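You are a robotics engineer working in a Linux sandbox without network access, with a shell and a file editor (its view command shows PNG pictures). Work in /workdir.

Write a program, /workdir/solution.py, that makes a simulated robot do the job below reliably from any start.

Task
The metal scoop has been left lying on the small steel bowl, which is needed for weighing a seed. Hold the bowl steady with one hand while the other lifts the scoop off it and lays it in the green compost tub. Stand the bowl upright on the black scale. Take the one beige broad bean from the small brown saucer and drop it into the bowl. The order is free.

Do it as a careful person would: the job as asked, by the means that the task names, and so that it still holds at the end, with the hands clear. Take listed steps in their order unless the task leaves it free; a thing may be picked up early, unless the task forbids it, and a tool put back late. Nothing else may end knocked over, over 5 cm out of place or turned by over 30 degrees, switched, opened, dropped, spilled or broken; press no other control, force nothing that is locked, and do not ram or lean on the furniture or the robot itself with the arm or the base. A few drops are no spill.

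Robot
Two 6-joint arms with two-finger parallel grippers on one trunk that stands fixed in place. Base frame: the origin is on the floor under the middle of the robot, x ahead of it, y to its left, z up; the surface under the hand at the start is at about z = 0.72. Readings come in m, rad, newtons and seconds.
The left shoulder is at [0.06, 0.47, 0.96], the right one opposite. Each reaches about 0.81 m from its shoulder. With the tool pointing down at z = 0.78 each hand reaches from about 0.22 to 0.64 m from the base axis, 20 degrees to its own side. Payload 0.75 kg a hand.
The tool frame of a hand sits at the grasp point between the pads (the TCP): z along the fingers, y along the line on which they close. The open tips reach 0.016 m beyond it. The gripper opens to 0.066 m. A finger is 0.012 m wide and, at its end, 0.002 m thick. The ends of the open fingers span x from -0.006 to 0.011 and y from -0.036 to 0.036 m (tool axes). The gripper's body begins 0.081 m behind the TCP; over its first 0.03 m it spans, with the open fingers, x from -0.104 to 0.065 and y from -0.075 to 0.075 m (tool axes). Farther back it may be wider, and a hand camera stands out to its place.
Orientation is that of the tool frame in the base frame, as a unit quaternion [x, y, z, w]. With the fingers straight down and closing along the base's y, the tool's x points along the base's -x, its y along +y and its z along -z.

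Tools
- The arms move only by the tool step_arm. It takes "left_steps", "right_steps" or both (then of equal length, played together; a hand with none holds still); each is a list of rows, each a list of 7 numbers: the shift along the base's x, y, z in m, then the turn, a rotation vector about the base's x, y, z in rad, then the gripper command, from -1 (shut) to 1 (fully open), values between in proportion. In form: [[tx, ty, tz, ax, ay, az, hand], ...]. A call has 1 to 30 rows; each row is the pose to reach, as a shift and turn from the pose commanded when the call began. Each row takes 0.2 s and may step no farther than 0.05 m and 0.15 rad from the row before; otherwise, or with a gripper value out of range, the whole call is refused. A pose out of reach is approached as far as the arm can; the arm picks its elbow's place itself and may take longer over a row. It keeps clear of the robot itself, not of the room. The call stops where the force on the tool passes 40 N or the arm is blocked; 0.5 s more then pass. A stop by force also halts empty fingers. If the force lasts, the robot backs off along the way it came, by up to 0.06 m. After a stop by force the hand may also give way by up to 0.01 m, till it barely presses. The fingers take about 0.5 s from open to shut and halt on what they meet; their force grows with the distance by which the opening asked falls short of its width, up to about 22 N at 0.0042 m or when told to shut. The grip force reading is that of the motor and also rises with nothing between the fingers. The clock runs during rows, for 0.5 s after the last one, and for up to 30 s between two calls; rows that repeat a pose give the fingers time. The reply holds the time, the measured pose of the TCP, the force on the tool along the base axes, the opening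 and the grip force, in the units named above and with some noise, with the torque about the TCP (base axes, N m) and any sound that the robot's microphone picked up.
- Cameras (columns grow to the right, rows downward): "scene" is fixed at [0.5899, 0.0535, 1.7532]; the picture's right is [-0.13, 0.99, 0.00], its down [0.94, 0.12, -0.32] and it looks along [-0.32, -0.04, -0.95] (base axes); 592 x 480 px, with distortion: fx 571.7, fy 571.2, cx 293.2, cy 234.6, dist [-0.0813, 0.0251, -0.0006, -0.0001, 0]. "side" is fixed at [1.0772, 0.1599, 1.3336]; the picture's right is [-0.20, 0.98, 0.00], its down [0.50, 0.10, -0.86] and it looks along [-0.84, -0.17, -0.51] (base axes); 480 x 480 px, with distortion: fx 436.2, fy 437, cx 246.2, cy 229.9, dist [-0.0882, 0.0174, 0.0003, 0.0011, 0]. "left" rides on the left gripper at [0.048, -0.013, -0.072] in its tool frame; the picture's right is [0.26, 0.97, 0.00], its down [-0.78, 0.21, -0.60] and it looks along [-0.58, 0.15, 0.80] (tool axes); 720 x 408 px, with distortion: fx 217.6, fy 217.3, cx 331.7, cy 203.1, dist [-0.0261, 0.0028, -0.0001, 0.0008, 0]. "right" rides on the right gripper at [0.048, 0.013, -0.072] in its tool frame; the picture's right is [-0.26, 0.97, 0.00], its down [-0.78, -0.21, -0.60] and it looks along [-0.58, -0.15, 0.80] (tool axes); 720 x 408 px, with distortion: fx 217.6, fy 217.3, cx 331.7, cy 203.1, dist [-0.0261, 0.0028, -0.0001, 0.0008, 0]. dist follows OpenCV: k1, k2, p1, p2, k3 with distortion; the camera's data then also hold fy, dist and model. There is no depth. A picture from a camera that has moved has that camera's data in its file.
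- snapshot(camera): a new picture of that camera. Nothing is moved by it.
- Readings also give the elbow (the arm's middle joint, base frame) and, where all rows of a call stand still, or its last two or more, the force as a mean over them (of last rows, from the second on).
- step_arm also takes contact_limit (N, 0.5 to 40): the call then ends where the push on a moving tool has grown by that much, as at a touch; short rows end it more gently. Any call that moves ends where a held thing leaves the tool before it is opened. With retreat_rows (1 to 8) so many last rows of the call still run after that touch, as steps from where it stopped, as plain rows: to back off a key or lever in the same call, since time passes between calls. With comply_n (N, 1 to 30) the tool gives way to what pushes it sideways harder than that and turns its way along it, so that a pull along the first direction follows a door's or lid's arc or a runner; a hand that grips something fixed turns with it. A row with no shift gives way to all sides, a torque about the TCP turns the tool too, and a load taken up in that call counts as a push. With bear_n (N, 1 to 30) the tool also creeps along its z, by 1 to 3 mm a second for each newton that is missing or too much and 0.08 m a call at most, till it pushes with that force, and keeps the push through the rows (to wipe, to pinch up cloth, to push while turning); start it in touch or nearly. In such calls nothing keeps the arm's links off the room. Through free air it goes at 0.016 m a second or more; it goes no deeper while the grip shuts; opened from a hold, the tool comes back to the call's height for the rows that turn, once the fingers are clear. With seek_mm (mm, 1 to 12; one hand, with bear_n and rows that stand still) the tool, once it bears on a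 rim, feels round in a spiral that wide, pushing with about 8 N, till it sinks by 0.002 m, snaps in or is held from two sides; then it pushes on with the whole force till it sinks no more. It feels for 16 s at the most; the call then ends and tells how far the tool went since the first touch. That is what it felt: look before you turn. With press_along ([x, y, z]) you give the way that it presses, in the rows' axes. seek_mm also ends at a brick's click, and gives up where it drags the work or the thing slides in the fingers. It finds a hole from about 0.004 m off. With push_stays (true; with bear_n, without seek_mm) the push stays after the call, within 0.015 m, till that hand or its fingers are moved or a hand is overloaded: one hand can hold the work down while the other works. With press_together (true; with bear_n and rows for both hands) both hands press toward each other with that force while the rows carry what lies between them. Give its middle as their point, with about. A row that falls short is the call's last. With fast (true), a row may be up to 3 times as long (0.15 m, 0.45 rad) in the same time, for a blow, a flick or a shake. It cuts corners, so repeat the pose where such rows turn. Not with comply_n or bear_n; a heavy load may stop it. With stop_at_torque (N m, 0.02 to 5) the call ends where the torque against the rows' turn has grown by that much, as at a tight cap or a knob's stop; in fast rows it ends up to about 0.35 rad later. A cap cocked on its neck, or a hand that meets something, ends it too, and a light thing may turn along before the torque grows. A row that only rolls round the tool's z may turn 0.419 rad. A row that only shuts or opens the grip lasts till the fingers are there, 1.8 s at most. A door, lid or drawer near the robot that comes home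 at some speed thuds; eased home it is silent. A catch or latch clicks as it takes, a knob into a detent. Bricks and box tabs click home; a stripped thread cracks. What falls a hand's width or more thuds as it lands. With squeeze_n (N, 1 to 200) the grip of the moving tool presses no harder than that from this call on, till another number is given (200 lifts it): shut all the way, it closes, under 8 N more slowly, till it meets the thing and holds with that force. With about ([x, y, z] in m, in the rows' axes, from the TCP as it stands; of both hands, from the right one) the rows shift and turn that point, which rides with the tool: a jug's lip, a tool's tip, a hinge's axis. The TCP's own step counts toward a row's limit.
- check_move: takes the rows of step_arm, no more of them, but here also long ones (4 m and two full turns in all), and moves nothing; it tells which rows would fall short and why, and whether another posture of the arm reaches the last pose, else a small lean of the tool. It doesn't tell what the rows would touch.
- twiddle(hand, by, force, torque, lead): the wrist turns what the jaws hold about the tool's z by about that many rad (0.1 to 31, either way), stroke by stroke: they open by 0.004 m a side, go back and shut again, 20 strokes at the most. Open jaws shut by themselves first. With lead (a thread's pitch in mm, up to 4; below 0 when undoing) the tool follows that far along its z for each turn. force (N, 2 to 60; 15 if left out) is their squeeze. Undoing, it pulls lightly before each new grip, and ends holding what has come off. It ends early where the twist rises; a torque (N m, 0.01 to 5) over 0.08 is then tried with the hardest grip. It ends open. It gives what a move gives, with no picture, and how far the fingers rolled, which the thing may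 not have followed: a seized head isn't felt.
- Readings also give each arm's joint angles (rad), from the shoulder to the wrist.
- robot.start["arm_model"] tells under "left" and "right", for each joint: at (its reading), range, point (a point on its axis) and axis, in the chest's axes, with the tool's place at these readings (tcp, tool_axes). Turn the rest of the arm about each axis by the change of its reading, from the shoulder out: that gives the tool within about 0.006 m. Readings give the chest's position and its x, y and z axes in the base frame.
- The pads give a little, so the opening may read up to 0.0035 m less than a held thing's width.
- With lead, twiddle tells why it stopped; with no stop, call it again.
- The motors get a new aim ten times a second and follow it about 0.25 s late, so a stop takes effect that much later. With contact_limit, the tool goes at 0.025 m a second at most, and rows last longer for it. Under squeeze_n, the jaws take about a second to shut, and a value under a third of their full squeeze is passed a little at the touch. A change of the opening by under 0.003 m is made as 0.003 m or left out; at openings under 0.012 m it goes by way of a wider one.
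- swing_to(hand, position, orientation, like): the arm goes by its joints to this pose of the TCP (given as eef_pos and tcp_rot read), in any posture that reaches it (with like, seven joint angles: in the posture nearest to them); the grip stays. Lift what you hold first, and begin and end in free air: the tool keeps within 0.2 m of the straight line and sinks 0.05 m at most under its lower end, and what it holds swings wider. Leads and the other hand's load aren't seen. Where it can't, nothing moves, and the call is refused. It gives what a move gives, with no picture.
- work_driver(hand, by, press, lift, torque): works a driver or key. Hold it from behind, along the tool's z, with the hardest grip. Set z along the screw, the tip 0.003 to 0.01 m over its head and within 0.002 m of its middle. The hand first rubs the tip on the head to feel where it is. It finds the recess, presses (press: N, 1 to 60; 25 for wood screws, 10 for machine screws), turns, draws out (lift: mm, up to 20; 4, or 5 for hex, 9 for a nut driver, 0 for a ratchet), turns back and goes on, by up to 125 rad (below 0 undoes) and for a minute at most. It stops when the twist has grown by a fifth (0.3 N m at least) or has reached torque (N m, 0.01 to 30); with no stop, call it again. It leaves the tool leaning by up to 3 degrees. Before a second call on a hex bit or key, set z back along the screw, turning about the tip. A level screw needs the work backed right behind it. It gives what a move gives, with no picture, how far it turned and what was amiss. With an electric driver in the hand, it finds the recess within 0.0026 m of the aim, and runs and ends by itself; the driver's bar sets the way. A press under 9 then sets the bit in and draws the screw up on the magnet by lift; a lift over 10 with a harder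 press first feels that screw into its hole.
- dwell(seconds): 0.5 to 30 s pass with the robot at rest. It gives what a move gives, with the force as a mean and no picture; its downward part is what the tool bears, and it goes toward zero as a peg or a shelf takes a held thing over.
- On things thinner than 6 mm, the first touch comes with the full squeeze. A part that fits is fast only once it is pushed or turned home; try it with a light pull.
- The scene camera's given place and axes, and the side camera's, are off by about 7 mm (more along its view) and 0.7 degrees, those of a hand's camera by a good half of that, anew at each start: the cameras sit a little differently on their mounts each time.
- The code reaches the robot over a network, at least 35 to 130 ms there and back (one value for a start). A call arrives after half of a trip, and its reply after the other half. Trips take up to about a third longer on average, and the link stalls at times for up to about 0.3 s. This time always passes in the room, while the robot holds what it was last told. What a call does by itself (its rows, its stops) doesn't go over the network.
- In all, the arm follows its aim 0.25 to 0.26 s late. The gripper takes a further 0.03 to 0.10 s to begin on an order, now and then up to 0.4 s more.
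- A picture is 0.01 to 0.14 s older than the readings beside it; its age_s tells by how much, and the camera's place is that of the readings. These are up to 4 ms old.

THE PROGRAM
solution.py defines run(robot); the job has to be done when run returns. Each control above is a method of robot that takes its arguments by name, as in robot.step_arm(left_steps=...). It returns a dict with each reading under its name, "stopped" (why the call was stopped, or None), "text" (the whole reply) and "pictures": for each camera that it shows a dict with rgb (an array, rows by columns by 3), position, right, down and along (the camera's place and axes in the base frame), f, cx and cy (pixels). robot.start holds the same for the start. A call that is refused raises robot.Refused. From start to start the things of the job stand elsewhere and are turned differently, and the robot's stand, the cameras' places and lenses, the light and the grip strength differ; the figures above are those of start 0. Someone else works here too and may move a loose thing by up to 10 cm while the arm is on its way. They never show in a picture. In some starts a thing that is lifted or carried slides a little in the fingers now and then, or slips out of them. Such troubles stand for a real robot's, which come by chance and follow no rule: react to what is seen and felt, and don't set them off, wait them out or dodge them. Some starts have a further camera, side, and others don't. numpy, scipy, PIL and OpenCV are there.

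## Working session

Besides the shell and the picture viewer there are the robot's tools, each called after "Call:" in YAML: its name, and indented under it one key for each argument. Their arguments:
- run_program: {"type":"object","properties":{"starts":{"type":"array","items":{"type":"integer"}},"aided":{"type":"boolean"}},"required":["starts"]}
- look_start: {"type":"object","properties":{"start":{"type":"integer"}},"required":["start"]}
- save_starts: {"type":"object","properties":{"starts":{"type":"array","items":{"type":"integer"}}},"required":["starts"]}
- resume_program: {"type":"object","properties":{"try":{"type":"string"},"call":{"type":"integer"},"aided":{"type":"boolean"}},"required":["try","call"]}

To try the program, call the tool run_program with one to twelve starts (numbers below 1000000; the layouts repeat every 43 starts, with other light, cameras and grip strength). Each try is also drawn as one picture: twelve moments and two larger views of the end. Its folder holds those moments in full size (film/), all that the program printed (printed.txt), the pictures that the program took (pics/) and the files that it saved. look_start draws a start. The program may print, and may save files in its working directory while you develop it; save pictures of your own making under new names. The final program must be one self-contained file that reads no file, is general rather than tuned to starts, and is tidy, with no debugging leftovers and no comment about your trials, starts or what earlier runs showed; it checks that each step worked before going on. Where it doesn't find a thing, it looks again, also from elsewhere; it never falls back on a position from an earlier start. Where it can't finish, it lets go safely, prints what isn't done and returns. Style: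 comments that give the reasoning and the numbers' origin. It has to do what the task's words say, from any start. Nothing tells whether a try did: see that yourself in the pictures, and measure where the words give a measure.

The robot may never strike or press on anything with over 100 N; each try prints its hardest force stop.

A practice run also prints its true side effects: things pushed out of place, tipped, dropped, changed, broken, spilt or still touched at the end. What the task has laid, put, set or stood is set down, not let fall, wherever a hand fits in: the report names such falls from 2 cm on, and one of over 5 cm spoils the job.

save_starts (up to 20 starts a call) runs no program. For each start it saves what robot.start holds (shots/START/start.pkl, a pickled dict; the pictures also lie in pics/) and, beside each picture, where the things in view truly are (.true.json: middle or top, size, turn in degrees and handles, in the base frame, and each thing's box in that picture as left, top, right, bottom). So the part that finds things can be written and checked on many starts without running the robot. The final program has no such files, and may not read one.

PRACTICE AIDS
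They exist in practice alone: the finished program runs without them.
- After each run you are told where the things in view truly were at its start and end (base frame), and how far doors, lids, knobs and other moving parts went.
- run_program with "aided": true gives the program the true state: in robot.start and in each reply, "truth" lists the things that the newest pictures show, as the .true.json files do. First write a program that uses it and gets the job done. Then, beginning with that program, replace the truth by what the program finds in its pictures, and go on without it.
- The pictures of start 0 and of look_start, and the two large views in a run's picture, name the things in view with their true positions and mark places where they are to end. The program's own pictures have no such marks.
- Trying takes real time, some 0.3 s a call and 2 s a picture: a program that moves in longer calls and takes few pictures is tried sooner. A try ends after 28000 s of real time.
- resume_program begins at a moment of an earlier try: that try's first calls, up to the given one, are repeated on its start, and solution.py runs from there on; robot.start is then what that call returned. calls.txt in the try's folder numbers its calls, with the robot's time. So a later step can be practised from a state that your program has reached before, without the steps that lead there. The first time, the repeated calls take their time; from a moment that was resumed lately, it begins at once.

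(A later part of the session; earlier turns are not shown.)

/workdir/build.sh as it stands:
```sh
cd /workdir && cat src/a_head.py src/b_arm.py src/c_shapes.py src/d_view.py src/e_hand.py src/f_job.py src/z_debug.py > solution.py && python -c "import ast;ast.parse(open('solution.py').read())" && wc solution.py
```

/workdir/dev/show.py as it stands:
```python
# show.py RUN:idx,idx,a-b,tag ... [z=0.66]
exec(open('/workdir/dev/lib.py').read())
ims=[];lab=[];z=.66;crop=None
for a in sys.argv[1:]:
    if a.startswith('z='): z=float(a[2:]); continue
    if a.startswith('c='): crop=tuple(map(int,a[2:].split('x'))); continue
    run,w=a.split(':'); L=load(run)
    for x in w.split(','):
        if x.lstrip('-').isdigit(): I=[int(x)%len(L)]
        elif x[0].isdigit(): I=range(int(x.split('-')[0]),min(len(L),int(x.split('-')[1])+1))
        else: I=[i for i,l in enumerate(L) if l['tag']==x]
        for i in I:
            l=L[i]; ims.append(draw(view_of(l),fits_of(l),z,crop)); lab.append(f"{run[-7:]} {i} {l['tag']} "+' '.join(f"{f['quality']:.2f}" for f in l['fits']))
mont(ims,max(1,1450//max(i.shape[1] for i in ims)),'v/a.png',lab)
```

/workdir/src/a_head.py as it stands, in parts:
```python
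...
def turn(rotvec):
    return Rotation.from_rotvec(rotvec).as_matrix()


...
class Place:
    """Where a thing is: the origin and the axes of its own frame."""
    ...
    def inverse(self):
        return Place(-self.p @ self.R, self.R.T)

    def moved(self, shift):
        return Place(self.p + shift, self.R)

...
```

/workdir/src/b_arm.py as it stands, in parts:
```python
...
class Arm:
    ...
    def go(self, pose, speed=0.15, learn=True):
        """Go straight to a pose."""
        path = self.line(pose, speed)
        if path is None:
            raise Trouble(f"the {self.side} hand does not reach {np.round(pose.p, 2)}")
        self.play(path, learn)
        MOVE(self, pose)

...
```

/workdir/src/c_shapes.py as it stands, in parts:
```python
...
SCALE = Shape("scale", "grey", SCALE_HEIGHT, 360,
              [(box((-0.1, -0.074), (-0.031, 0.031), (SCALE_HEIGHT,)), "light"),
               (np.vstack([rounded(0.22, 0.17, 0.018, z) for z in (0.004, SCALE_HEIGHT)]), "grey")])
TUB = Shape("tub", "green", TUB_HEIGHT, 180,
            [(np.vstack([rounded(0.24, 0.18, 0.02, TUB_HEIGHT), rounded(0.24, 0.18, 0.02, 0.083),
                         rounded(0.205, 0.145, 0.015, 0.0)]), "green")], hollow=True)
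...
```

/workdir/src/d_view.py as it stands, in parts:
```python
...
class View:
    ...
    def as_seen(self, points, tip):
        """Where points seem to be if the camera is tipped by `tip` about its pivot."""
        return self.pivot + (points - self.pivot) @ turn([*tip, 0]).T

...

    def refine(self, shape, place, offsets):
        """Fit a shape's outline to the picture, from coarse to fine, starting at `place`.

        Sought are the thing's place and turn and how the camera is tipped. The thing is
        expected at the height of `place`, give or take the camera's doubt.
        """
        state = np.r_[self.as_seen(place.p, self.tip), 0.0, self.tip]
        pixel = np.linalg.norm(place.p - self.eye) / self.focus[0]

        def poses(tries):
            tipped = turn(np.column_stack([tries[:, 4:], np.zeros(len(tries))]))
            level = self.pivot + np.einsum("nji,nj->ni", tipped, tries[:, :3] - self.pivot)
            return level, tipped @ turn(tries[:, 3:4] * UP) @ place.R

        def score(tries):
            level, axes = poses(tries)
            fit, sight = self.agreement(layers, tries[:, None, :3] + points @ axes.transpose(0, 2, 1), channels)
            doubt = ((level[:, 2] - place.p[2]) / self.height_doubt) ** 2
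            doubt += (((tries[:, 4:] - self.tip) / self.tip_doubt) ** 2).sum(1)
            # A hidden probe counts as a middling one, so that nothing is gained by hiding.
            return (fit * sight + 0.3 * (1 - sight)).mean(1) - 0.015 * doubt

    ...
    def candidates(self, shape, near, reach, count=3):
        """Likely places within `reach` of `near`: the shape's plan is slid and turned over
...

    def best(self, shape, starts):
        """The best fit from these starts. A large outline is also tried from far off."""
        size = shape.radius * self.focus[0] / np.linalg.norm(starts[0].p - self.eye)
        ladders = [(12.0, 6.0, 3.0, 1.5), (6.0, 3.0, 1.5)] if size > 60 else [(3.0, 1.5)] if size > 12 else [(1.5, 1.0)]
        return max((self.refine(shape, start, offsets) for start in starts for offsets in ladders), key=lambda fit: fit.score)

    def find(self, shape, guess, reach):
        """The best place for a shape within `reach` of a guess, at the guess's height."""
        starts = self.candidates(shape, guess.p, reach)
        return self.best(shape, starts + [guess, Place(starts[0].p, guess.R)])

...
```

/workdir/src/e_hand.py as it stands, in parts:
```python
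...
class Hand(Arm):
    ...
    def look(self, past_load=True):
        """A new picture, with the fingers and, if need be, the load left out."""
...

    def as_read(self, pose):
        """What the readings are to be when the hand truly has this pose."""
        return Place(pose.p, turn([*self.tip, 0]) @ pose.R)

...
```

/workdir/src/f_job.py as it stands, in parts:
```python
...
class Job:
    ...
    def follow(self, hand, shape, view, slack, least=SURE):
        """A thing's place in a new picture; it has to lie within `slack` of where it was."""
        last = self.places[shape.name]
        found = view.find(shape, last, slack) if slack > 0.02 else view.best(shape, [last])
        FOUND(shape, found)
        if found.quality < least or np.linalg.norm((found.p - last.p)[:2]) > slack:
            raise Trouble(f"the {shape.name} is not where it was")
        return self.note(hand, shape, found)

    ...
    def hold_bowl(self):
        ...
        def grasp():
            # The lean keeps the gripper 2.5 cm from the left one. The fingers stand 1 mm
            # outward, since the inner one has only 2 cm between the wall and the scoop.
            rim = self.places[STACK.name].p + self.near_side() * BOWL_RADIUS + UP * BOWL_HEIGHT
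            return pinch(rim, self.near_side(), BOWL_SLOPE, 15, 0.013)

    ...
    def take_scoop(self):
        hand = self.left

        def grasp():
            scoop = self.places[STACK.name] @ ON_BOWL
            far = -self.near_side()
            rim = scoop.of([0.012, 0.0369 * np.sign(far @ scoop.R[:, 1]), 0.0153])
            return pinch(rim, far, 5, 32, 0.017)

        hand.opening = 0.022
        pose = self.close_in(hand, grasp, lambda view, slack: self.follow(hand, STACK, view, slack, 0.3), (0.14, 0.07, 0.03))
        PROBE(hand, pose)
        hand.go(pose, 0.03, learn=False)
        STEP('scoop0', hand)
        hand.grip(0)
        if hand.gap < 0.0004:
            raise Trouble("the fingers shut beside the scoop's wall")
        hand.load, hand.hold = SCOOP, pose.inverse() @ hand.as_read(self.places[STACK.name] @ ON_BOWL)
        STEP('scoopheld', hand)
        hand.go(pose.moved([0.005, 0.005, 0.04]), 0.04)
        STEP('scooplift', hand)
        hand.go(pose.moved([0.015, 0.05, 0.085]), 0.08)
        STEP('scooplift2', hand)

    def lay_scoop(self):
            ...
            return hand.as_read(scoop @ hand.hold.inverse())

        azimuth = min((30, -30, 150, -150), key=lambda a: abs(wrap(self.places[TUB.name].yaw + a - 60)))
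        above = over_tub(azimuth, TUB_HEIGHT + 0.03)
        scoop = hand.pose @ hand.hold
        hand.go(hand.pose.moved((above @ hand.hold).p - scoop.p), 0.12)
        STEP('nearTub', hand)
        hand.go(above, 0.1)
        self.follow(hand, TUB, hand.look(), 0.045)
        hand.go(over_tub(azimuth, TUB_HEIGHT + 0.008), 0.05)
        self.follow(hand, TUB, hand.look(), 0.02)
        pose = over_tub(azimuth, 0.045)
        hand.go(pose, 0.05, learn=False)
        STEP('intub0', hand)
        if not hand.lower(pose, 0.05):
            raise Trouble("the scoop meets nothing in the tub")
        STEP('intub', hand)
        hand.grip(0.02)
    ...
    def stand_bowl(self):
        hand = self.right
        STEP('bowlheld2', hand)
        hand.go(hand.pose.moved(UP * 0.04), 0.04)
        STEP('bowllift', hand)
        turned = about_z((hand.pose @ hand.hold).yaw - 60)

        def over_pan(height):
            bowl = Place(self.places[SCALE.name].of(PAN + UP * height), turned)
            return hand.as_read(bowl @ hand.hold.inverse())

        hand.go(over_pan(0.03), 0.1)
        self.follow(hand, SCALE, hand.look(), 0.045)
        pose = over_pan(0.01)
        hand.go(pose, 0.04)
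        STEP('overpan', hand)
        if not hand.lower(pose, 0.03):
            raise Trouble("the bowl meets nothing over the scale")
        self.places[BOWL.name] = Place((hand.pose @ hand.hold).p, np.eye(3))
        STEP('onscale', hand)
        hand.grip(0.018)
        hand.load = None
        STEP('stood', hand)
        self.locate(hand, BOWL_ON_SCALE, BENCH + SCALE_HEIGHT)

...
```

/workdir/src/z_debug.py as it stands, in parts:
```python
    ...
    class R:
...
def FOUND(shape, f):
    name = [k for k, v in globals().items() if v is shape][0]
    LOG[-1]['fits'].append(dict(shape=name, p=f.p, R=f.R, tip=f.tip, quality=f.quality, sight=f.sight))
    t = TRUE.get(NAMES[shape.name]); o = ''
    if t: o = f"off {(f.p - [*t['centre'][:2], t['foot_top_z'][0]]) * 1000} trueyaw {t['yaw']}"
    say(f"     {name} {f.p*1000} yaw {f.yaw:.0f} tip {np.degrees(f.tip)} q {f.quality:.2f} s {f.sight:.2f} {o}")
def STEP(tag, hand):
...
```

```bash
cd /workdir && cut -c1-215 runs/009_start0/out.txt && python dev/show.py 009_start0:0-30
```

```text
  r t=3 to [ 290. -350. 1050.] err [ 0.3 -0.6  3.8] deg [0.5 0.2 0.1] way [-1 -1  1 -1  1 -1] q [0.47, -0.33, 1.93, 0.01, 1.54, 0.47] Fz 3.9 gap 66.1
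  l t=5 to [ 290.  350. 1050.] err [0.7 0.3 2.8] deg [-0.3  0.1  0. ] way [-1 -1  1  0  1 -1] q [0.47, -0.33, 1.93, 0.01, 1.54, 0.47] Fz 4.8 gap 66.1
 [0] look scene
     TUB [333.8 270.1 736.7] yaw 3 tip [0. 0.] q 0.52 s 1.00 off [-16.2 -18.9  16.7] trueyaw -176.0
  l t=8 to [ 283.8  270.1 1020. ] err [-1.2 -0.6 -0.3] deg [ 0.2  0.2 -0.1] way [ 1  1 -1 -1 -1  1] q [0.73, -0.18, 1.91, 0.0, 1.42, 0.73] Fz -5.4 gap 66.1
 [1] look left shift [0.8 4.7 2.4] cq 0.77
     TUB [345.3 282.9 732.2] yaw 2 tip [0.2 1. ] q 0.77 s 1.00 off [-4.7 -6.1 12.2] trueyaw -176.0
  l t=10 to [ 290.  350. 1050.] err [-0.3  0.1 -0.2] deg [-0.  -0.2  0.2] way [-1 -1  1 -1  1 -1] q [0.48, -0.33, 1.95, -0.0, 1.52, 0.49] Fz 2.7 gap 66.1
 [2] look scene
     SCALE [ 404.  -268.2  714.3] yaw 0 tip [ 0. -0.] q 0.80 s 1.00 off [-21.  -18.2  -5.7] trueyaw -90.0
  r t=14 to [ 354.  -268.2 1020. ] err [-1.5  0.8 -3. ] deg [-0.3  0.2  0. ] way [ 1  1 -1 -1 -1  1] q [0.61, 0.0, 1.71, -0.0, 1.43, 0.61] Fz -3.6 gap 66.1
 [3] look right shift [2.7 1.8 1.3] cq 0.74
     SCALE [ 422.2 -231.6  717.7] yaw 1 tip [1.1 1.7] q 0.84 s 0.93 off [-2.8 18.4 -2.3] trueyaw -90.0
 [4] look scene
     STACK [437.4 -12.8 721.2] yaw 89 tip [-0. -0.] q 0.60 s 1.00 off [-17.6 -12.8   1.2] trueyaw -90.0
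  r t=20 to [ 364.1  -45.3 1020. ] err [ 0.1  2.8 -8.1] deg [-0.3 -0.2  0. ] way [ 1  1 -1  1  1  1] q [0.95, 0.65, 0.75, -0.01, 1.74, 0.95] Fz -10.2 gap 66.1
 [5] look right shift [2.8 1.6 1.7] cq 0.69
     STACK [448.5   7.4 720.3] yaw 91 tip [2.1 2.2] q 0.60 s 0.91 off [-6.5  7.4  0.3] trueyaw -90.0
  r t=27 to [359.9 -27.4 879.6] err [-3.1 -5.3 -2.8] deg [-0.9  2.1  0.2] way [-1  1  1  1 -1 -1] q [0.99, 0.47, 1.58, -0.06, 0.71, -0.6] Fz 5.6 gap 15.4
 [6] look right shift [2.8 1.6 1.7] cq 0.71
     STACK [455.4  -3.3 719.2] yaw 90 tip [2.1 1.6] q 0.56 s 0.78 off [ 0.4 -3.3 -0.8] trueyaw -90.0
  r t=31 to [382.4 -18.1 823.5] err [0.2 3.1 2.5] deg [ 0.5 -0.3  0.6] way [-1  1 -1 -1 -1  1] q [0.98, 0.62, 1.52, -0.13, 0.58, -0.54] Fz 3.6 gap 15.4
 [7] look right shift [2.9 1.5 1.6] cq 0.72
     STACK [456.2  -4.8 718.8] yaw 90 tip [2.2 1. ] q 0.53 s 0.72 off [ 1.2 -4.8 -1.2] trueyaw -90.0
  r t=35 to [393.3  -9.2 790.1] err [-0.9  0.6  0.6] deg [0.4 0.3 0.2] way [-1  1 -1 -1 -1  1] q [0.97, 0.72, 1.47, -0.15, 0.53, -0.53] Fz 4.7 gap 15.4
 [8] look right shift [2.8 1.5 1.7] cq 0.70
     STACK [457.   -4.8 719.2] yaw 92 tip [3.5 0.7] q 0.50 s 0.67 off [ 2.  -4.8 -0.8] trueyaw -90.0
  r t=38 to [401.3  -4.7 768.7] err [-2.6  0.5 -0.6] deg [-0.1  0.2  0. ] way [-1  1 -1  1 -1 -1] q [0.96, 0.78, 1.45, -0.11, 0.47, -0.6] Fz 5.2 gap 15.4
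 [9] bowl0 right shift [2.8 1.5 1.7] cq 0.70
     gap 15.4 | dish [455.   0. 743.] y-90 t0 | scoop [455.  -9. 778.] y-89 t9 | bean [ 330. -100.  727.] y-90 t0
 [10] bowlheld right shift [2.8 1.5 1.7] cq 0.70
     gap 2.2 | dish [451.   1. 744.] y-88 t1 | scoop [447.  -8. 779.] y-87 t8 | bean [ 330. -100.  727.] y-90 t0
  l t=46 to [501.1  67.4 921.1] err [ -1.3   2.3 -12.4] deg [ 0.7  2.1 -0.1] way [ 1  1 -1  1  1 -1] q [0.57, 0.77, 0.99, 0.55, 1.21, -1.07] Fz -1.6 gap 22.4
 [11] look left shift [0.8 4.9 2.4] cq 0.69
     STACK [445.8  11.1 724.4] yaw 90 tip [-1.9 -1.9] q 0.52 s 0.73 off [-5.2 10.1  5.4] trueyaw -87.0
  l t=49 to [483.5  46.9 866. ] err [-0.9  2.1 -0.7] deg [ 0.2 -0.   0. ] way [ 1  1  1  1 -1 -1] q [0.62, 0.76, 1.17, 0.61, 0.97, -1.22] Fz 5.4 gap 22.4
 [12] look left shift [0.7 4.8 2.4] cq 0.67
     STACK [446.4  10.9 724.5] yaw 90 tip [-1.9 -2.7] q 0.55 s 0.63 off [-4.6  8.9  5.5] trueyaw -87.0
  l t=53 to [482.1  24.2 833. ] err [-1.7 -1.  -1.4] deg [-0.   0.1 -0.1] way [ 1  1 -1  1 -1  1] q [0.67, 0.86, 1.1, 0.62, 0.92, -1.21] Fz 2.5 gap 22.4
 [13] look left shift [0.7 4.9 2.5] cq 0.66
     STACK [447.5   9.7 724.7] yaw 90 tip [-1.7 -3.1] q 0.53 s 0.50 off [-3.5  7.7  5.7] trueyaw -87.0
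 probe [[1, 1, 1, 1, 1], [1, 1, 1, 1, 1]]
  l t=57 to [482.2   6.2 808.3] err [-1.1  0.6  0. ] deg [-0.   0.2 -0.3] way [ 1  1 -1 -1 -1  1] q [0.69, 0.94, 1.03, 0.61, 0.9, -1.2] Fz 4.9 gap 22.4
 [14] scoop0 left shift [0.7 4.9 2.5] cq 0.66
     gap 22.4 | dish [451.   2. 744.] y-87 t1 | scoop [448.  -8. 779.] y-87 t8 | bean [ 330. -100.  727.] y-90 t0
 [15] scoopheld left shift [0.7 4.9 2.5] cq 0.66
     gap 1.7 | dish [451.   1. 743.] y-88 t0 | scoop [447.  -8. 778.] y-88 t10 | bean [ 330. -100.  727.] y-90 t0 | thought [449.5  -0.6 784.1] y92 pitch 9
  l t=62 to [487.2  11.2 848.3] err [-1.7 -0.7 -4.6] deg [ 0.1  0.5 -0.3] way [-1 -1 -1 -1  1  1] q [0.68, 0.89, 0.99, 0.58, 0.98, -1.15] Fz -10.0 gap 1.7
 [16] scooplift left shift [0.7 4.9 2.5] cq 0.66
     gap 1.7 | dish [451.   2. 744.] y-87 t1 | scoop [452.  -2. 810.] y-88 t13 | bean [ 330. -100.  727.] y-90 t0 | thought [452.8   4.8 818.4] y92 pitch 9
  l t=64 to [497.2  56.2 893.3] err [ 0.1 -0.2  0.5] deg [ 0.1 -0.1 -0.2] way [-1 -1  1 -1  1 -1] q [0.6, 0.75, 1.09, 0.57, 1.05, -1.2] Fz -5.4 gap 1.7
 [17] scooplift2 left shift [0.7 4.9 2.5] cq 0.66
     gap 1.7 | dish [451.   2. 744.] y-87 t1 | scoop [464.  43. 860.] y-87 t13 | bean [ 330. -100.  727.] y-90 t0 | thought [464.9  50.2 868.1] y92 pitch 9
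  l t=69 to [377.2 279.7 905.4] err [-0.4  2.4  2.5] deg [ 0.3 -0.3 -0. ] way [-1 -1  1  1  1 -1] q [0.24, 0.1, 2.1, 0.72, 0.95, -1.77] Fz -4.6 gap 1.7
 [18] nearTub left shift [0.7 4.9 2.5] cq 0.66
     gap 1.7 | dish [451.   2. 744.] y-87 t1 | scoop [343. 271. 874.] y-87 t14 | bean [ 330. -100.  727.] y-90 t0 | thought [344.5 276.5 882.1] y92 pitch 9
  l t=73 to [362.7 246.8 905.8] err [ 0.1 -1.8 -1.6] deg [ 0.6  0.7 -0. ] way [ 1  1 -1 -1  1 -1] q [0.47, 0.34, 1.7, 0.33, 1.39, -2.24] Fz -2.4 gap 0.8
 [19] look left shift [0.7 4.9 2.5] cq 0.66
     TUB [341.2 289.8 730.5] yaw 5 tip [-1.7 -3.2] q 0.83 s 0.18 off [-8.8  0.8 10.5] trueyaw -176.0
  l t=76 to [360.2 254.5 882.2] err [-0.4  0.   1. ] deg [-0.2 -0.4 -0.6] way [-1 -1  1  1 -1 -1] q [0.44, 0.34, 1.79, 0.35, 1.29, -2.27] Fz -3.6 gap 0.8
 [20] look left shift [0.7 4.9 2.5] cq 0.66
     TUB [344.9 294.1 730. ] yaw 4 tip [-2.8 -2. ] q 0.83 s 0.27 off [-5.1  5.1 10. ] trueyaw -176.0
  l t=80 to [363.4 258.5 828.7] err [-0.4  0.7  1.6] deg [ 0.3 -0.3  0. ] way [-1  1  1  1 -1 -1] q [0.42, 0.45, 1.82, 0.38, 1.18, -2.35] Fz 5.4 gap 0.8
 [21] intub0 left shift [0.7 4.9 2.5] cq 0.66
     gap 0.8 | dish [451.   2. 744.] y-87 t1 | scoop [340. 285. 791.] y-146 t20 | bean [ 330. -100.  727.] y-90 t0 | thought [344.  285.5 804.1] y35 pitch 15
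    lower 2:0.6/2 4:0.2/2 6:1.7/4 8:0.3/2 10:0.9/3 12:1.2/4 14:1.6/2 16:1.3/4 18:1.1/4 20:1.6/5 22:1.7/5 24:2.3/4 26:2.0/5 28:1.7/6 30:2.0/5 32:2.6/6 34:3.2/6
 [22] intub left shift [0.7 4.9 2.5] cq 0.66
     gap 0.8 | dish [451.   2. 744.] y-87 t1 | scoop [338. 284. 761.] y-146 t10 | bean [ 330. -100.  727.] y-90 t0 | thought [345.1 285.4 771.6] y35 pitch 15
 [23] released left shift [0.7 4.9 2.5] cq 0.66
     gap 19.9 | dish [451.   2. 744.] y-87 t1 | scoop [341. 281. 763.] y-149 t10 | bean [ 330. -100.  727.] y-90 t0
  l t=103 to [379.6 267.7 833.8] err [-0.9  0.4  0.2] deg [ 0.4 -0.2  0.2] way [-1 -1 -1 -1  1  1] q [0.39, 0.47, 1.77, 0.36, 1.21, -2.35] Fz -8.2 gap 19.9
  l t=105 to [378.7 268.1 890. ] err [ 0.9 -1.1 -1. ] deg [-0.2  0.2 -0.1] way [-1 -1 -1 -1  1  1] q [0.39, 0.38, 1.71, 0.34, 1.36, -2.3] Fz -9.4 gap 19.9
  l t=114 to [ 294.9  294.1 1020. ] err [ 0.8 -1.7 -0.1] deg [-1.7 -1.6 -0.6] way [ 1 -1 -1 -1  1  1] q [0.64, -0.23, 1.95, 0.01, 1.38, 0.63] Fz -8.4 gap 66.1
 [24] look left shift [0.7 4.8 2.6] cq 0.69
     TUB [345.2 291.  732.2] yaw -178 tip [-1.4  0.8] q 0.76 s 0.83 off [-4.8  2.  12.2] trueyaw -176.0
  l t=117 to [ 290.  350. 1050.] err [ 0.5 -0.5  0.3] deg [0.  0.2 0.2] way [-1 -1 -1 -1  1 -1] q [0.48, -0.32, 1.94, 0.0, 1.53, 0.48] Fz -8.6 gap 66.1
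 [25] bowlheld2 right shift [2.8 1.5 1.7] cq 0.70
     gap 2.2 | dish [451.   2. 744.] y-87 t1 | scoop [342. 280. 763.] y-149 t11 | bean [ 330. -100.  727.] y-90 t0 | thought [456.2  -4.2 719.1] y92 pitch 0
  r t=120 to [400.5  -4.  808.8] err [ 0.4 -0.4 -1.5] deg [-0.1 -0.1 -0.4] way [-1 -1 -1  1  1 -1] q [0.96, 0.7, 1.45, -0.11, 0.54, -0.6] Fz -10.2 gap 2.2
 [26] bowllift right shift [2.8 1.5 1.7] cq 0.70
     gap 2.2 | dish [453.   0. 782.] y-88 t1 | scoop [342. 280. 763.] y-149 t11 | bean [ 330. -100.  727.] y-90 t0 | thought [456.7  -5.1 757.7] y92 pitch 0
  r t=124 to [ 415.2 -180.7  814.5] err [1.9 1.2 3.2] deg [ 0.8 -1.8  0.4] way [-1 -1  1 -1  1  1] q [0.83, 0.46, 1.84, -0.57, 0.67, 0.66] Fz -6.8 gap 2.2
 [27] look right shift [2.8 1.5 1.7] cq 0.70
     SCALE [ 464.5 -258.4  717.9] yaw 178 tip [3.1 0.9] q 0.79 s 0.19 off [39.5 -8.4 -2.1] trueyaw -90.0
```

View /workdir/v/a.png

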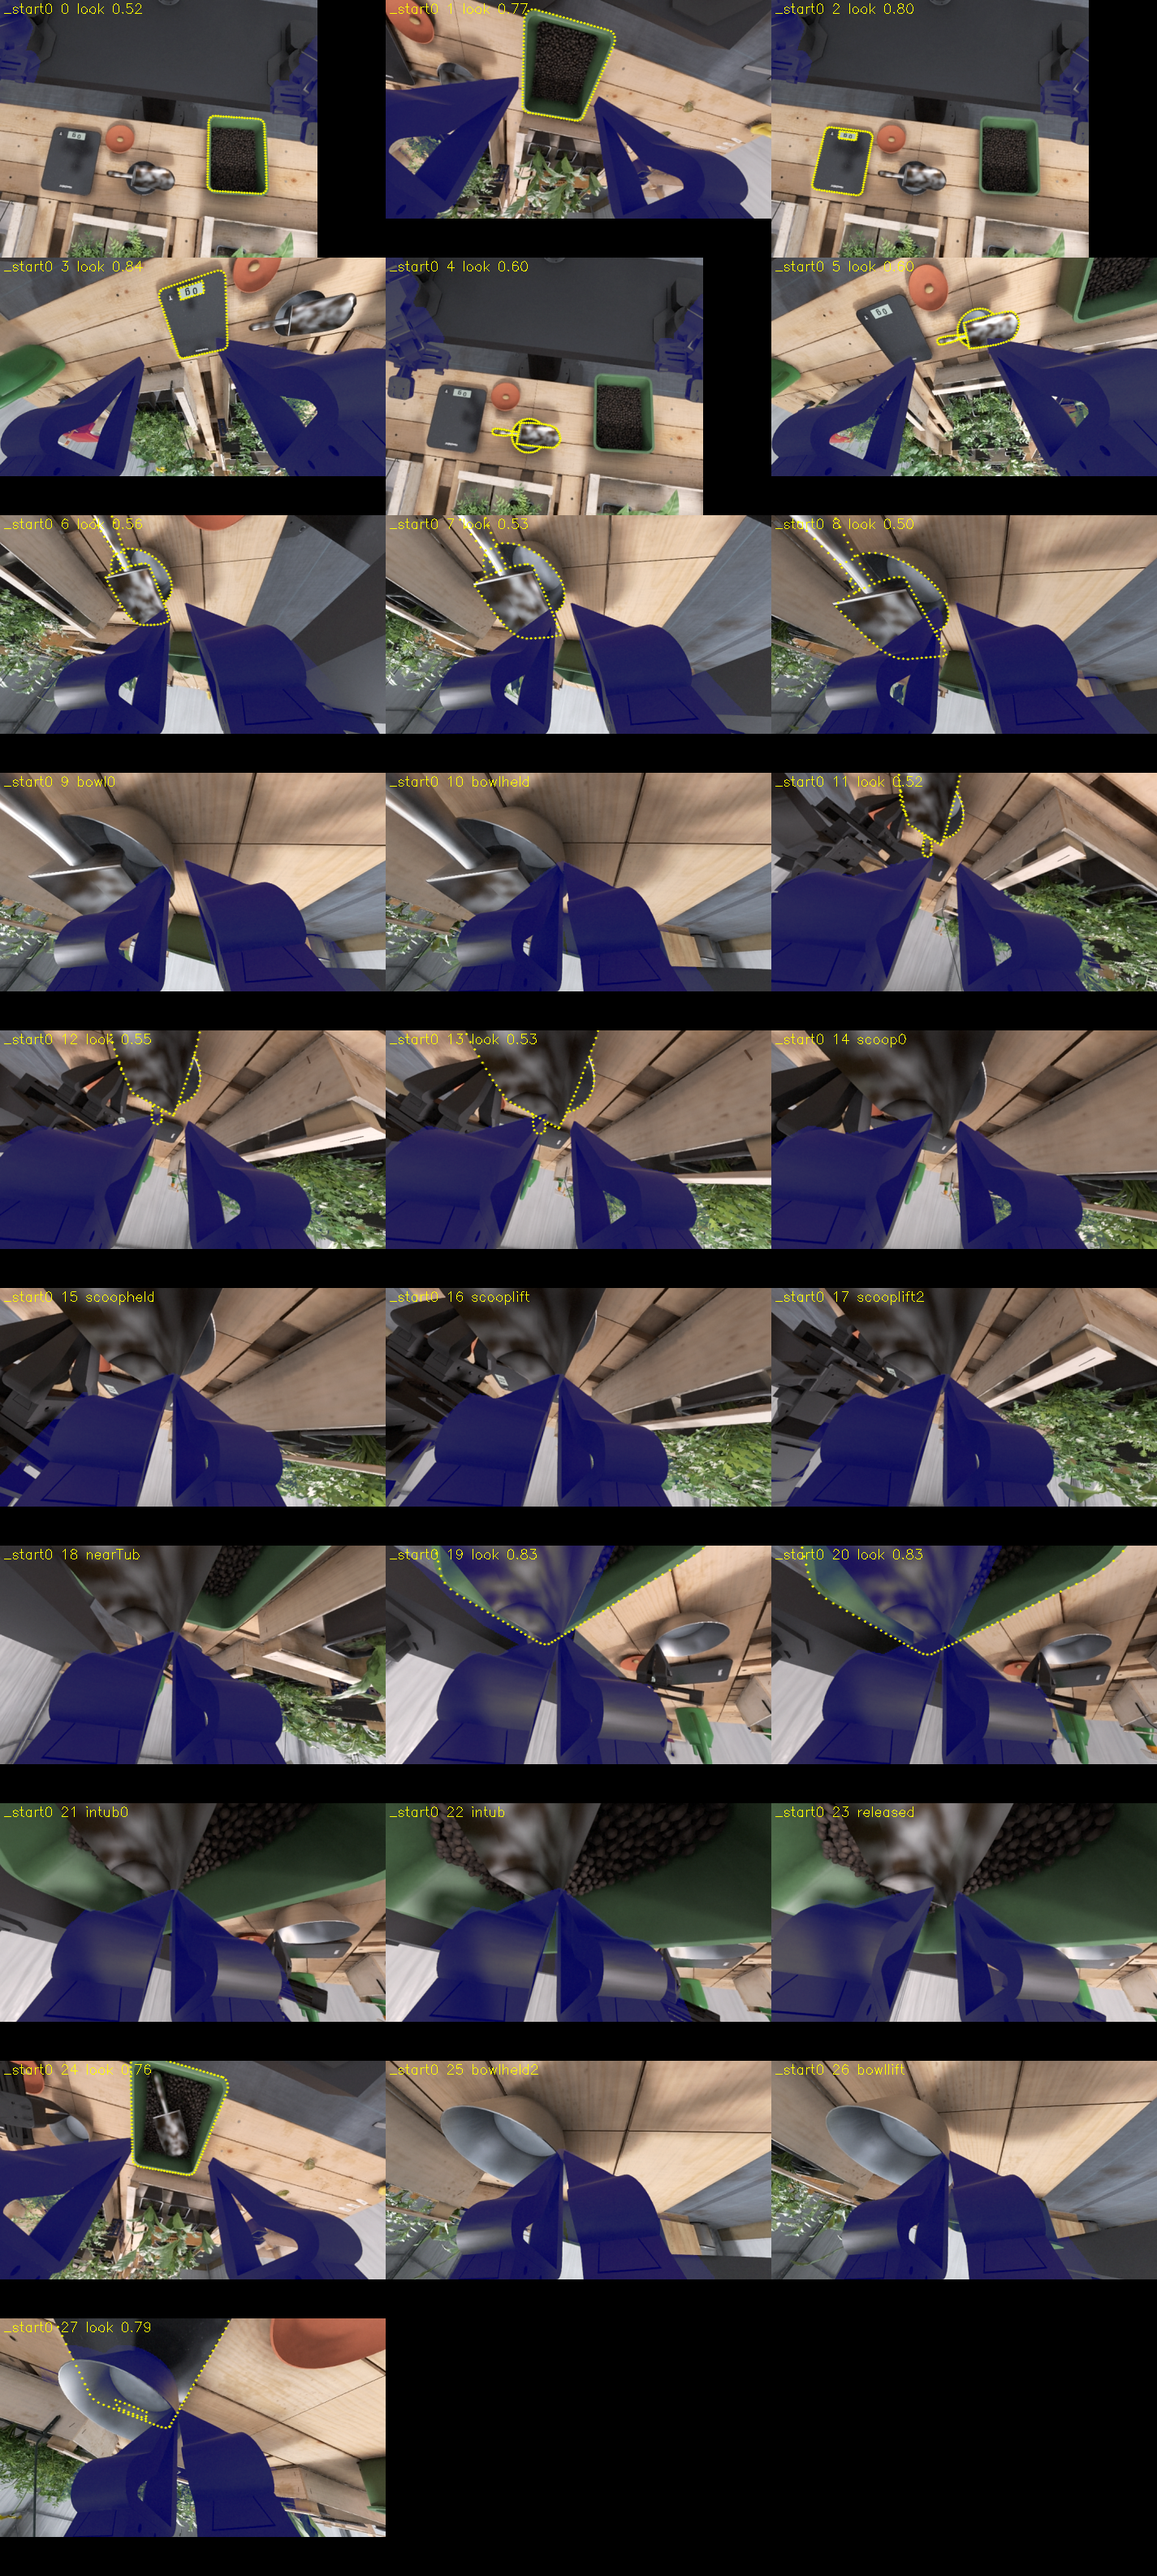

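```bash
cd /workdir && python - <<'EOF'
def edit(f,*pairs):
    d=open(f).read()
    for a,b in zip(pairs[::2],pairs[1::2]):
        assert d.count(a)==1,(d.count(a),a)
        d=d.replace(a,b)
    open(f,'w').write(d)
open('dev/ed.py','w').write('''def edit(f,*pairs):
    f='/workdir/src/'+f; d=open(f).read()
    for a,b in zip(pairs[::2],pairs[1::2]):
        assert d.count(a)==1,(d.count(a),a)
        d=d.replace(a,b)
    open(f,'w').write(d)
def between(f,a,b,new):
    f='/workdir/src/'+f; d=open(f).read(); i=d.index(a); j=d.index(b,i+1) if b else len(d)
    open(f,'w').write(d[:i]+new+d[j:])
''')
exec(open('dev/ed.py').read())
edit('d_view.py',
'def refine(self, shape, place, offsets):','def refine(self, shape, place, offsets, anchor=None):',
'''        expected at the height of `place`, give or take the camera's doubt.
''','''        expected at the height of `place`, give or take the camera's doubt, and within
        about 2 cm of `anchor`: that keeps a half-seen outline from sliding along itself.
''',
'''            # A hidden probe counts''','''            if anchor is not None:
                doubt += (((level - anchor)[:, :2] / 0.02) ** 2).sum(1)
            # A hidden probe counts''',
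'def best(self, shape, starts):','def best(self, shape, starts, anchor=None):',
'''        return max((self.refine(shape, start, offsets) for start in starts for offsets in ladders), key=lambda fit: fit.score)''',
'''        fits = [self.refine(shape, start, offsets, anchor) for start in starts for offsets in ladders]
        return max(fits, key=lambda fit: fit.score)''')
edit('e_hand.py','''    def as_read(''','''    def check_hold(self):
        """Measure how the load sits in the fingers; it may have slid or swung about them."""
        view = self.look(past_load=False)
        view.tip, view.tip_doubt, view.height_doubt = np.zeros(2), 0.15, 0.005
        thought = self.pose @ self.hold
        found = view.best(self.load, [thought], thought.p)
        FOUND(self.load, found)
        if found.quality > 0.35:
            self.hold = self.pose.inverse() @ Place(view.as_seen(found.p, found.tip), turn([*found.tip, 0]) @ found.R)

    def as_read(''')
edit('f_job.py',
'''        found = view.find(shape, last, slack) if slack > 0.02 else view.best(shape, [last])
''','''        others = view.candidates(shape, last.p, slack, 2) if slack > 0.02 else []
        found = view.best(shape, [last] + [Place(other.p, last.R) for other in others], last.p)
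''',
'BOWL_SLOPE, 15, 0.013','BOWL_SLOPE, 8, 0.013',
'''        STEP('bowllift', hand)
''','''        hand.check_hold()
        STEP('bowllift', hand)
''',
'''        hand.go(over_pan(0.03), 0.1)
        self.follow(hand, SCALE, hand.look(), 0.045)
''','''        # From 5 cm short of the pan the camera sees the display and a corner past the bowl.
        pose = over_pan(0.04)
        hand.go(pose.moved(pose.R[:, 0] * [0.05, 0.05, 0]), 0.1)
        self.follow(hand, SCALE, hand.look(), 0.045)
        hand.go(over_pan(0.025), 0.06)
''',
'.yaw - 60)','.yaw - 50)',
'''        STEP('scooplift2', hand)
''','''        hand.check_hold()
        STEP('scooplift2', hand)
''',
'''        self.follow(hand, TUB, hand.look(), 0.045)
''','''        hand.check_hold()
        self.follow(hand, TUB, hand.look(), 0.045)
''')
EOF
sh build.sh
```

```text
 1081  6360 52818 solution.py
```

Call:
run_program:
  starts: [1,12,25]
  aided: true

```text
start 1: the program ran to its end; ended at 189 s after 131 calls; force stops 0; side effects: none; picture: runs/010_start1/film.png
truly, at the start (base frame, m): weighing dish middle [0.455, 0.05, 0.743], turned -90.0 degrees; compost scoop middle [0.455, 0.041, 0.778], turned -89.0 degrees; compost tub middle [0.407, 0.356, 0.765], turned -1.0 degrees; seed scale pan top [0.443, -0.2, 0.738], turned -90.0 degrees; broad bean seed middle [0.33, -0.05, 0.727], turned -90.0 degrees; bean saucer middle [0.33, -0.05, 0.73], turned -90.0 degrees; comfrey leaves middle [0.671, 0.316, 0.861], turned to 0.0 degrees (shut 0.0, open 75.0); comfrey leaves middle [0.666, 0.361, 0.871], turned to 0.2 degrees (shut 0.0, open 75.0); seed scale middle [0.425, -0.2, 0.729], turned -90.0 degrees; seed scale tare button middle [0.339, -0.255, 0.739],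 slid to -0.0 (shut 0.0, open 0.002); comfrey leaves middle [0.657, 0.46, 0.88], turned to 0.6 degrees (shut 0.0, open 75.0); comfrey plant middle [0.672, 0.334, 0.769], turned -93.0 degrees; tansy leaves middle [0.69, 0.082, 0.844], turned to -0.0 degrees (shut 0.0, open 75.0); comfrey leaves middle [0.691, 0.435, 0.872], turned to -0.3 degrees (shut 0.0, open 75.0); tansy leaves middle [0.675, 0.03, 0.842], turned to 0.3 degrees (shut 0.0, open 75.0); wire card holder middle [0.687, -0.28, 0.983], turned -90.0 degrees
truly, at the end (base frame, m): weighing dish middle [0.443, -0.199, 0.761], turned -136.0 degrees; compost scoop middle [0.417, 0.351, 0.762], turned -147.0 degrees; compost tub middle [0.407, 0.356, 0.765], turned -1.0 degrees; seed scale pan top [0.443, -0.2, 0.738], turned -90.0 degrees; broad bean seed middle [0.44, -0.202, 0.745], turned -98.0 degrees; seed scale tare button middle [0.339, -0.255, 0.739], slid to -0.0 (shut 0.0, open 0.002); seed scale middle [0.425, -0.2, 0.729], turned -90.0 degrees; comfrey leaves middle [0.666, 0.361, 0.871], turned to 0.2 degrees (shut 0.0, open 75.0); comfrey leaves middle [0.657, 0.46, 0.88], turned to 0.6 degrees (shut 0.0, open 75.0); wire card holder middle [0.687, -0.28, 0.983], turned -90.0 degrees; comfrey leaves middle [0.671, 0.316, 0.861], turned to 0.0 degrees (shut 0.0, open 75.0); comfrey leaves middle [0.691, 0.435, 0.872], turned to -0.3 degrees (shut 0.0, open 75.0); bean saucer middle [0.33, -0.049, 0.73], turned -90.0 degrees
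truly, parts that move: comfrey leaves turns from 0 (shut) to 75 (open) degrees: 0 at the start, 0 to 0.2 on the way, 0 at the end; seed scale tare button slides from 0 (shut) to 2 (open) mm: -0 at the start, -0 to -0 on the way, -0 at the end; comfrey leaves turns from 0 (shut) to 75 (open) degrees: 0.6 at the start, -0.3 to 0.6 on the way, -0.3 at the end; tansy leaves turns from 0 (shut) to 75 (open) degrees: -0 at the start, -0 to 0.3 on the way, 0.3 at the end; tansy leaves turns from 0 (shut) to 75 (open) degrees: -0 at the start, -0 to 0.3 on the way, 0.3 at the end; tansy leaves turns from 0 (shut) to 75 (open) degrees: 0.1 at the start, 0 to 0.1 on the way, 0 at the end; tagetes leaves turns from 0 (shut) to 75 (open) degrees: 0.1 at the start, 0.1 to 0.1 on the way, 0.1 at the end; comfrey leaves turns from 0 (shut) to 75 (open) degrees: 0 at the start, 0 to 0 on the way, 0 at the end
posture (0, 0, 0) True [   0.    0. -100.]

start 12: the program ran to its end; ended at 144 s after 110 calls; force stops 0; side effects: none; picture: runs/010_start12/film.png
truly, at the start (base frame, m): weighing dish middle [0.355, 0.0, 0.743], turned -90.0 degrees; compost scoop middle [0.355, -0.009, 0.778], turned -89.0 degrees; compost tub middle [0.313, 0.313, 0.765], turned 85.0 degrees; seed scale pan top [0.343, -0.25, 0.738], turned -90.0 degrees; broad bean seed middle [0.23, -0.1, 0.727], turned -90.0 degrees; wire card holder middle [0.587, -0.33, 0.983], turned -90.0 degrees; seed scale middle [0.325, -0.25, 0.729], turned -90.0 degrees; tansy leaves middle [0.615, -0.141, 0.844], turned to 0.1 degrees (shut 0.0, open 75.0); tansy leaves middle [0.575, -0.02, 0.842], turned to 0.3 degrees (shut 0.0, open 75.0); seed scale tare button middle [0.239, -0.305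, 0.739], slid to -0.0 (shut 0.0, open 0.002); tansy leaves middle [0.616, -0.088, 0.831], turned to 0.0 degrees (shut 0.0, open 75.0); bean saucer middle [0.23, -0.1, 0.73], turned -90.0 degrees; tansy plant middle [0.618, -0.119, 0.766], turned -86.0 degrees; tansy leaves middle [0.59, 0.033, 0.844], turned to -0.0 degrees (shut 0.0, open 75.0); tagetes leaves middle [0.619, -0.439, 0.882], turned to 0.1 degrees (shut 0.0, open 75.0); tansy leaves middle [0.701, -0.08, 0.873], turned to 0.4 degrees (shut 0.0, open 75.0)
truly, at the end (base frame, m): weighing dish middle [0.346, -0.247, 0.761], turned -139.0 degrees; compost scoop middle [0.325, 0.305, 0.762], turned -120.0 degrees; compost tub middle [0.313, 0.313, 0.765], turned 85.0 degrees; seed scale pan top [0.343, -0.25, 0.738], turned -90.0 degrees; broad bean seed middle [0.23, -0.1, 0.727], turned -90.0 degrees; bean saucer middle [0.23, -0.1, 0.73], turned -90.0 degrees; seed scale middle [0.325, -0.25, 0.729], turned -90.0 degrees; seed scale tare button middle [0.239, -0.305, 0.739], slid to -0.0 (shut 0.0, open 0.002); comfrey leaves middle [0.557, 0.41, 0.88], turned to 0.6 degrees (shut 0.0, open 75.0); comfrey leaves middle [0.566, 0.311, 0.871], turned to 0.2 degrees (shut 0.0, open 75.0); comfrey leaves middle [0.571, 0.266, 0.861], turned to 0.0 degrees (shut 0.0, open 75.0); comfrey leaves middle [0.591, 0.386, 0.872], turned to -0.3 degrees (shut 0.0, open 75.0); tansy leaves middle [0.575, -0.02, 0.842], turned to 0.3 degrees (shut 0.0, open 75.0); tansy plant middle [0.588, 0.008, 0.766], turned -93.0 degrees; tansy leaves middle [0.59, 0.033, 0.844], turned to -0.0 degrees (shut 0.0, open 75.0); comfrey plant middle [0.572, 0.284, 0.769], turned -93.0 degrees
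truly, parts that move: tansy leaves turns from 0 (shut) to 75 (open) degrees: 0.1 at the start, 0 to 0.1 on the way, 0 at the end; tansy leaves turns from 0 (shut) to 75 (open) degrees: 0.3 at the start, -0 to 0.3 on the way, -0 at the end; seed scale tare button slides from 0 (shut) to 2 (open) mm: -0 at the start, -0 to -0 on the way, -0 at the end; tagetes leaves turns from 0 (shut) to 75 (open) degrees: 0.1 at the start, 0.1 to 0.1 on the way, 0.1 at the end; tansy leaves turns from 0 (shut) to 75 (open) degrees: 0.4 at the start, 0.4 to 0.4 on the way, 0.4 at the end; tagetes leaves turns from 0 (shut) to 75 (open) degrees: 0.1 at the start, 0.1 to 0.1 on the way, 0.1 at the end; comfrey leaves turns from 0 (shut) to 75 (open) degrees: 0 at the start, 0 to 0.2 on the way, 0 at the end; tagetes leaves turns from 0 (shut) to 75 (open) degrees: -0 at the start, -0 to -0 on the way, -0 at the end
posture (0, 0, 0) False [   0.    0. -100.]
posture (30, -15, 4) False [ -7.   25.8 -96.4]
posture (30, -20, 8) False [ -5.2  36.3 -93. ]
posture (0, 0, 14) False [ 24.2   0.  -97. ]
TROUBLE the right arm was stopped: it fell short

start 25: the program ran to its end; ended at 37 s after 22 calls; force stops 0; side effects: none; picture: runs/010_start25/film.png
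truly, at the start (base frame, m): weighing dish middle [0.455, -0.05, 0.743], turned -90.0 degrees; compost scoop middle [0.455, -0.06, 0.778], turned -89.0 degrees; compost tub middle [0.347, 0.321, 0.765], turned 114.0 degrees; seed scale pan top [0.443, -0.3, 0.738], turned -90.0 degrees; broad bean seed middle [0.33, -0.15, 0.727], turned -90.0 degrees; seed scale middle [0.425, -0.3, 0.729], turned -90.0 degrees; seed scale tare button middle [0.339, -0.355, 0.739], slid to -0.0 (shut 0.0, open 0.002); bean saucer middle [0.33, -0.15, 0.73], turned -90.0 degrees; wire card holder middle [0.687, -0.38, 0.983], turned -90.0 degrees; tansy leaves middle [0.715, -0.191, 0.844], turned to 0.1 degrees (shut 0.0, open 75.0); comfrey leaves middle [0.671, 0.216, 0.861], turned to 0.0 degrees (shut 0.0, open 75.0); tansy leaves middle [0.674, -0.07, 0.842], turned to 0.3 degrees (shut 0.0, open 75.0); comfrey leaves middle [0.666, 0.261, 0.871], turned to 0.2 degrees (shut 0.0, open 75.0); tansy leaves middle [0.716, -0.139, 0.831], turned to 0.0 degrees (shut 0.0, open 75.0); tansy leaves middle [0.69, -0.018, 0.844], turned to -0.0 degrees (shut 0.0, open 75.0); tagetes leaves middle [0.719, -0.489, 0.882], turned to 0.1 degrees (shut 0.0, open 75.0)
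truly, at the end (base frame, m): weighing dish middle [0.475, -0.037, 0.743], turned -87.0 degrees; compost scoop middle [0.488, -0.047, 0.779], turned -72.0 degrees; compost tub middle [0.347, 0.321, 0.765], turned 114.0 degrees; seed scale pan top [0.443, -0.3, 0.738], turned -90.0 degrees; broad bean seed middle [0.33, -0.15, 0.727], turned -90.0 degrees; bean saucer middle [0.33, -0.15, 0.73], turned -90.0 degrees; seed scale middle [0.425, -0.3, 0.729], turned -90.0 degrees; tansy leaves middle [0.674, -0.07, 0.842], turned to 0.3 degrees (shut 0.0, open 75.0); tansy plant middle [0.688, -0.043, 0.766], turned -93.0 degrees; tansy leaves middle [0.69, -0.018, 0.844], turned to -0.0 degrees (shut 0.0, open 75.0); seed scale tare button middle [0.339, -0.355, 0.739], slid to -0.0 (shut 0.0, open 0.002); tansy leaves middle [0.716, -0.139, 0.831], turned to 0.0 degrees (shut 0.0, open 75.0); tansy plant middle [0.718, -0.169, 0.766], turned -86.0 degrees; tansy leaves middle [0.715, -0.191, 0.844], turned to 0.1 degrees (shut 0.0, open 75.0); tansy crate middle [0.781, -0.099, 0.778], turned -92.0 degrees; comfrey leaves middle [0.671, 0.216, 0.861], turned to 0.0 degrees (shut 0.0, open 75.0)
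truly, parts that move: seed scale tare button slides from 0 (shut) to 2 (open) mm: -0 at the start, -0 to -0 on the way, -0 at the end; tansy leaves turns from 0 (shut) to 75 (open) degrees: 0.1 at the start, 0 to 0.1 on the way, 0.1 at the end; comfrey leaves turns from 0 (shut) to 75 (open) degrees: 0 at the start, 0 to 0.2 on the way, 0 at the end; tansy leaves turns from 0 (shut) to 75 (open) degrees: 0.3 at the start, -0 to 0.3 on the way, -0 at the end; tagetes leaves turns from 0 (shut) to 75 (open) degrees: 0.1 at the start, 0.1 to 0.1 on the way, 0.1 at the end; comfrey leaves turns from 0 (shut) to 75 (open) degrees: 0.6 at the start, -0.3 to 0.6 on the way, 0.6 at the end; comfrey leaves turns from 0 (shut) to 75 (open) degrees: 0.6 at the start, 0 to 0.6 on the way, 0 at the end
TROUBLE the fingers shut beside the bowl's rim
```

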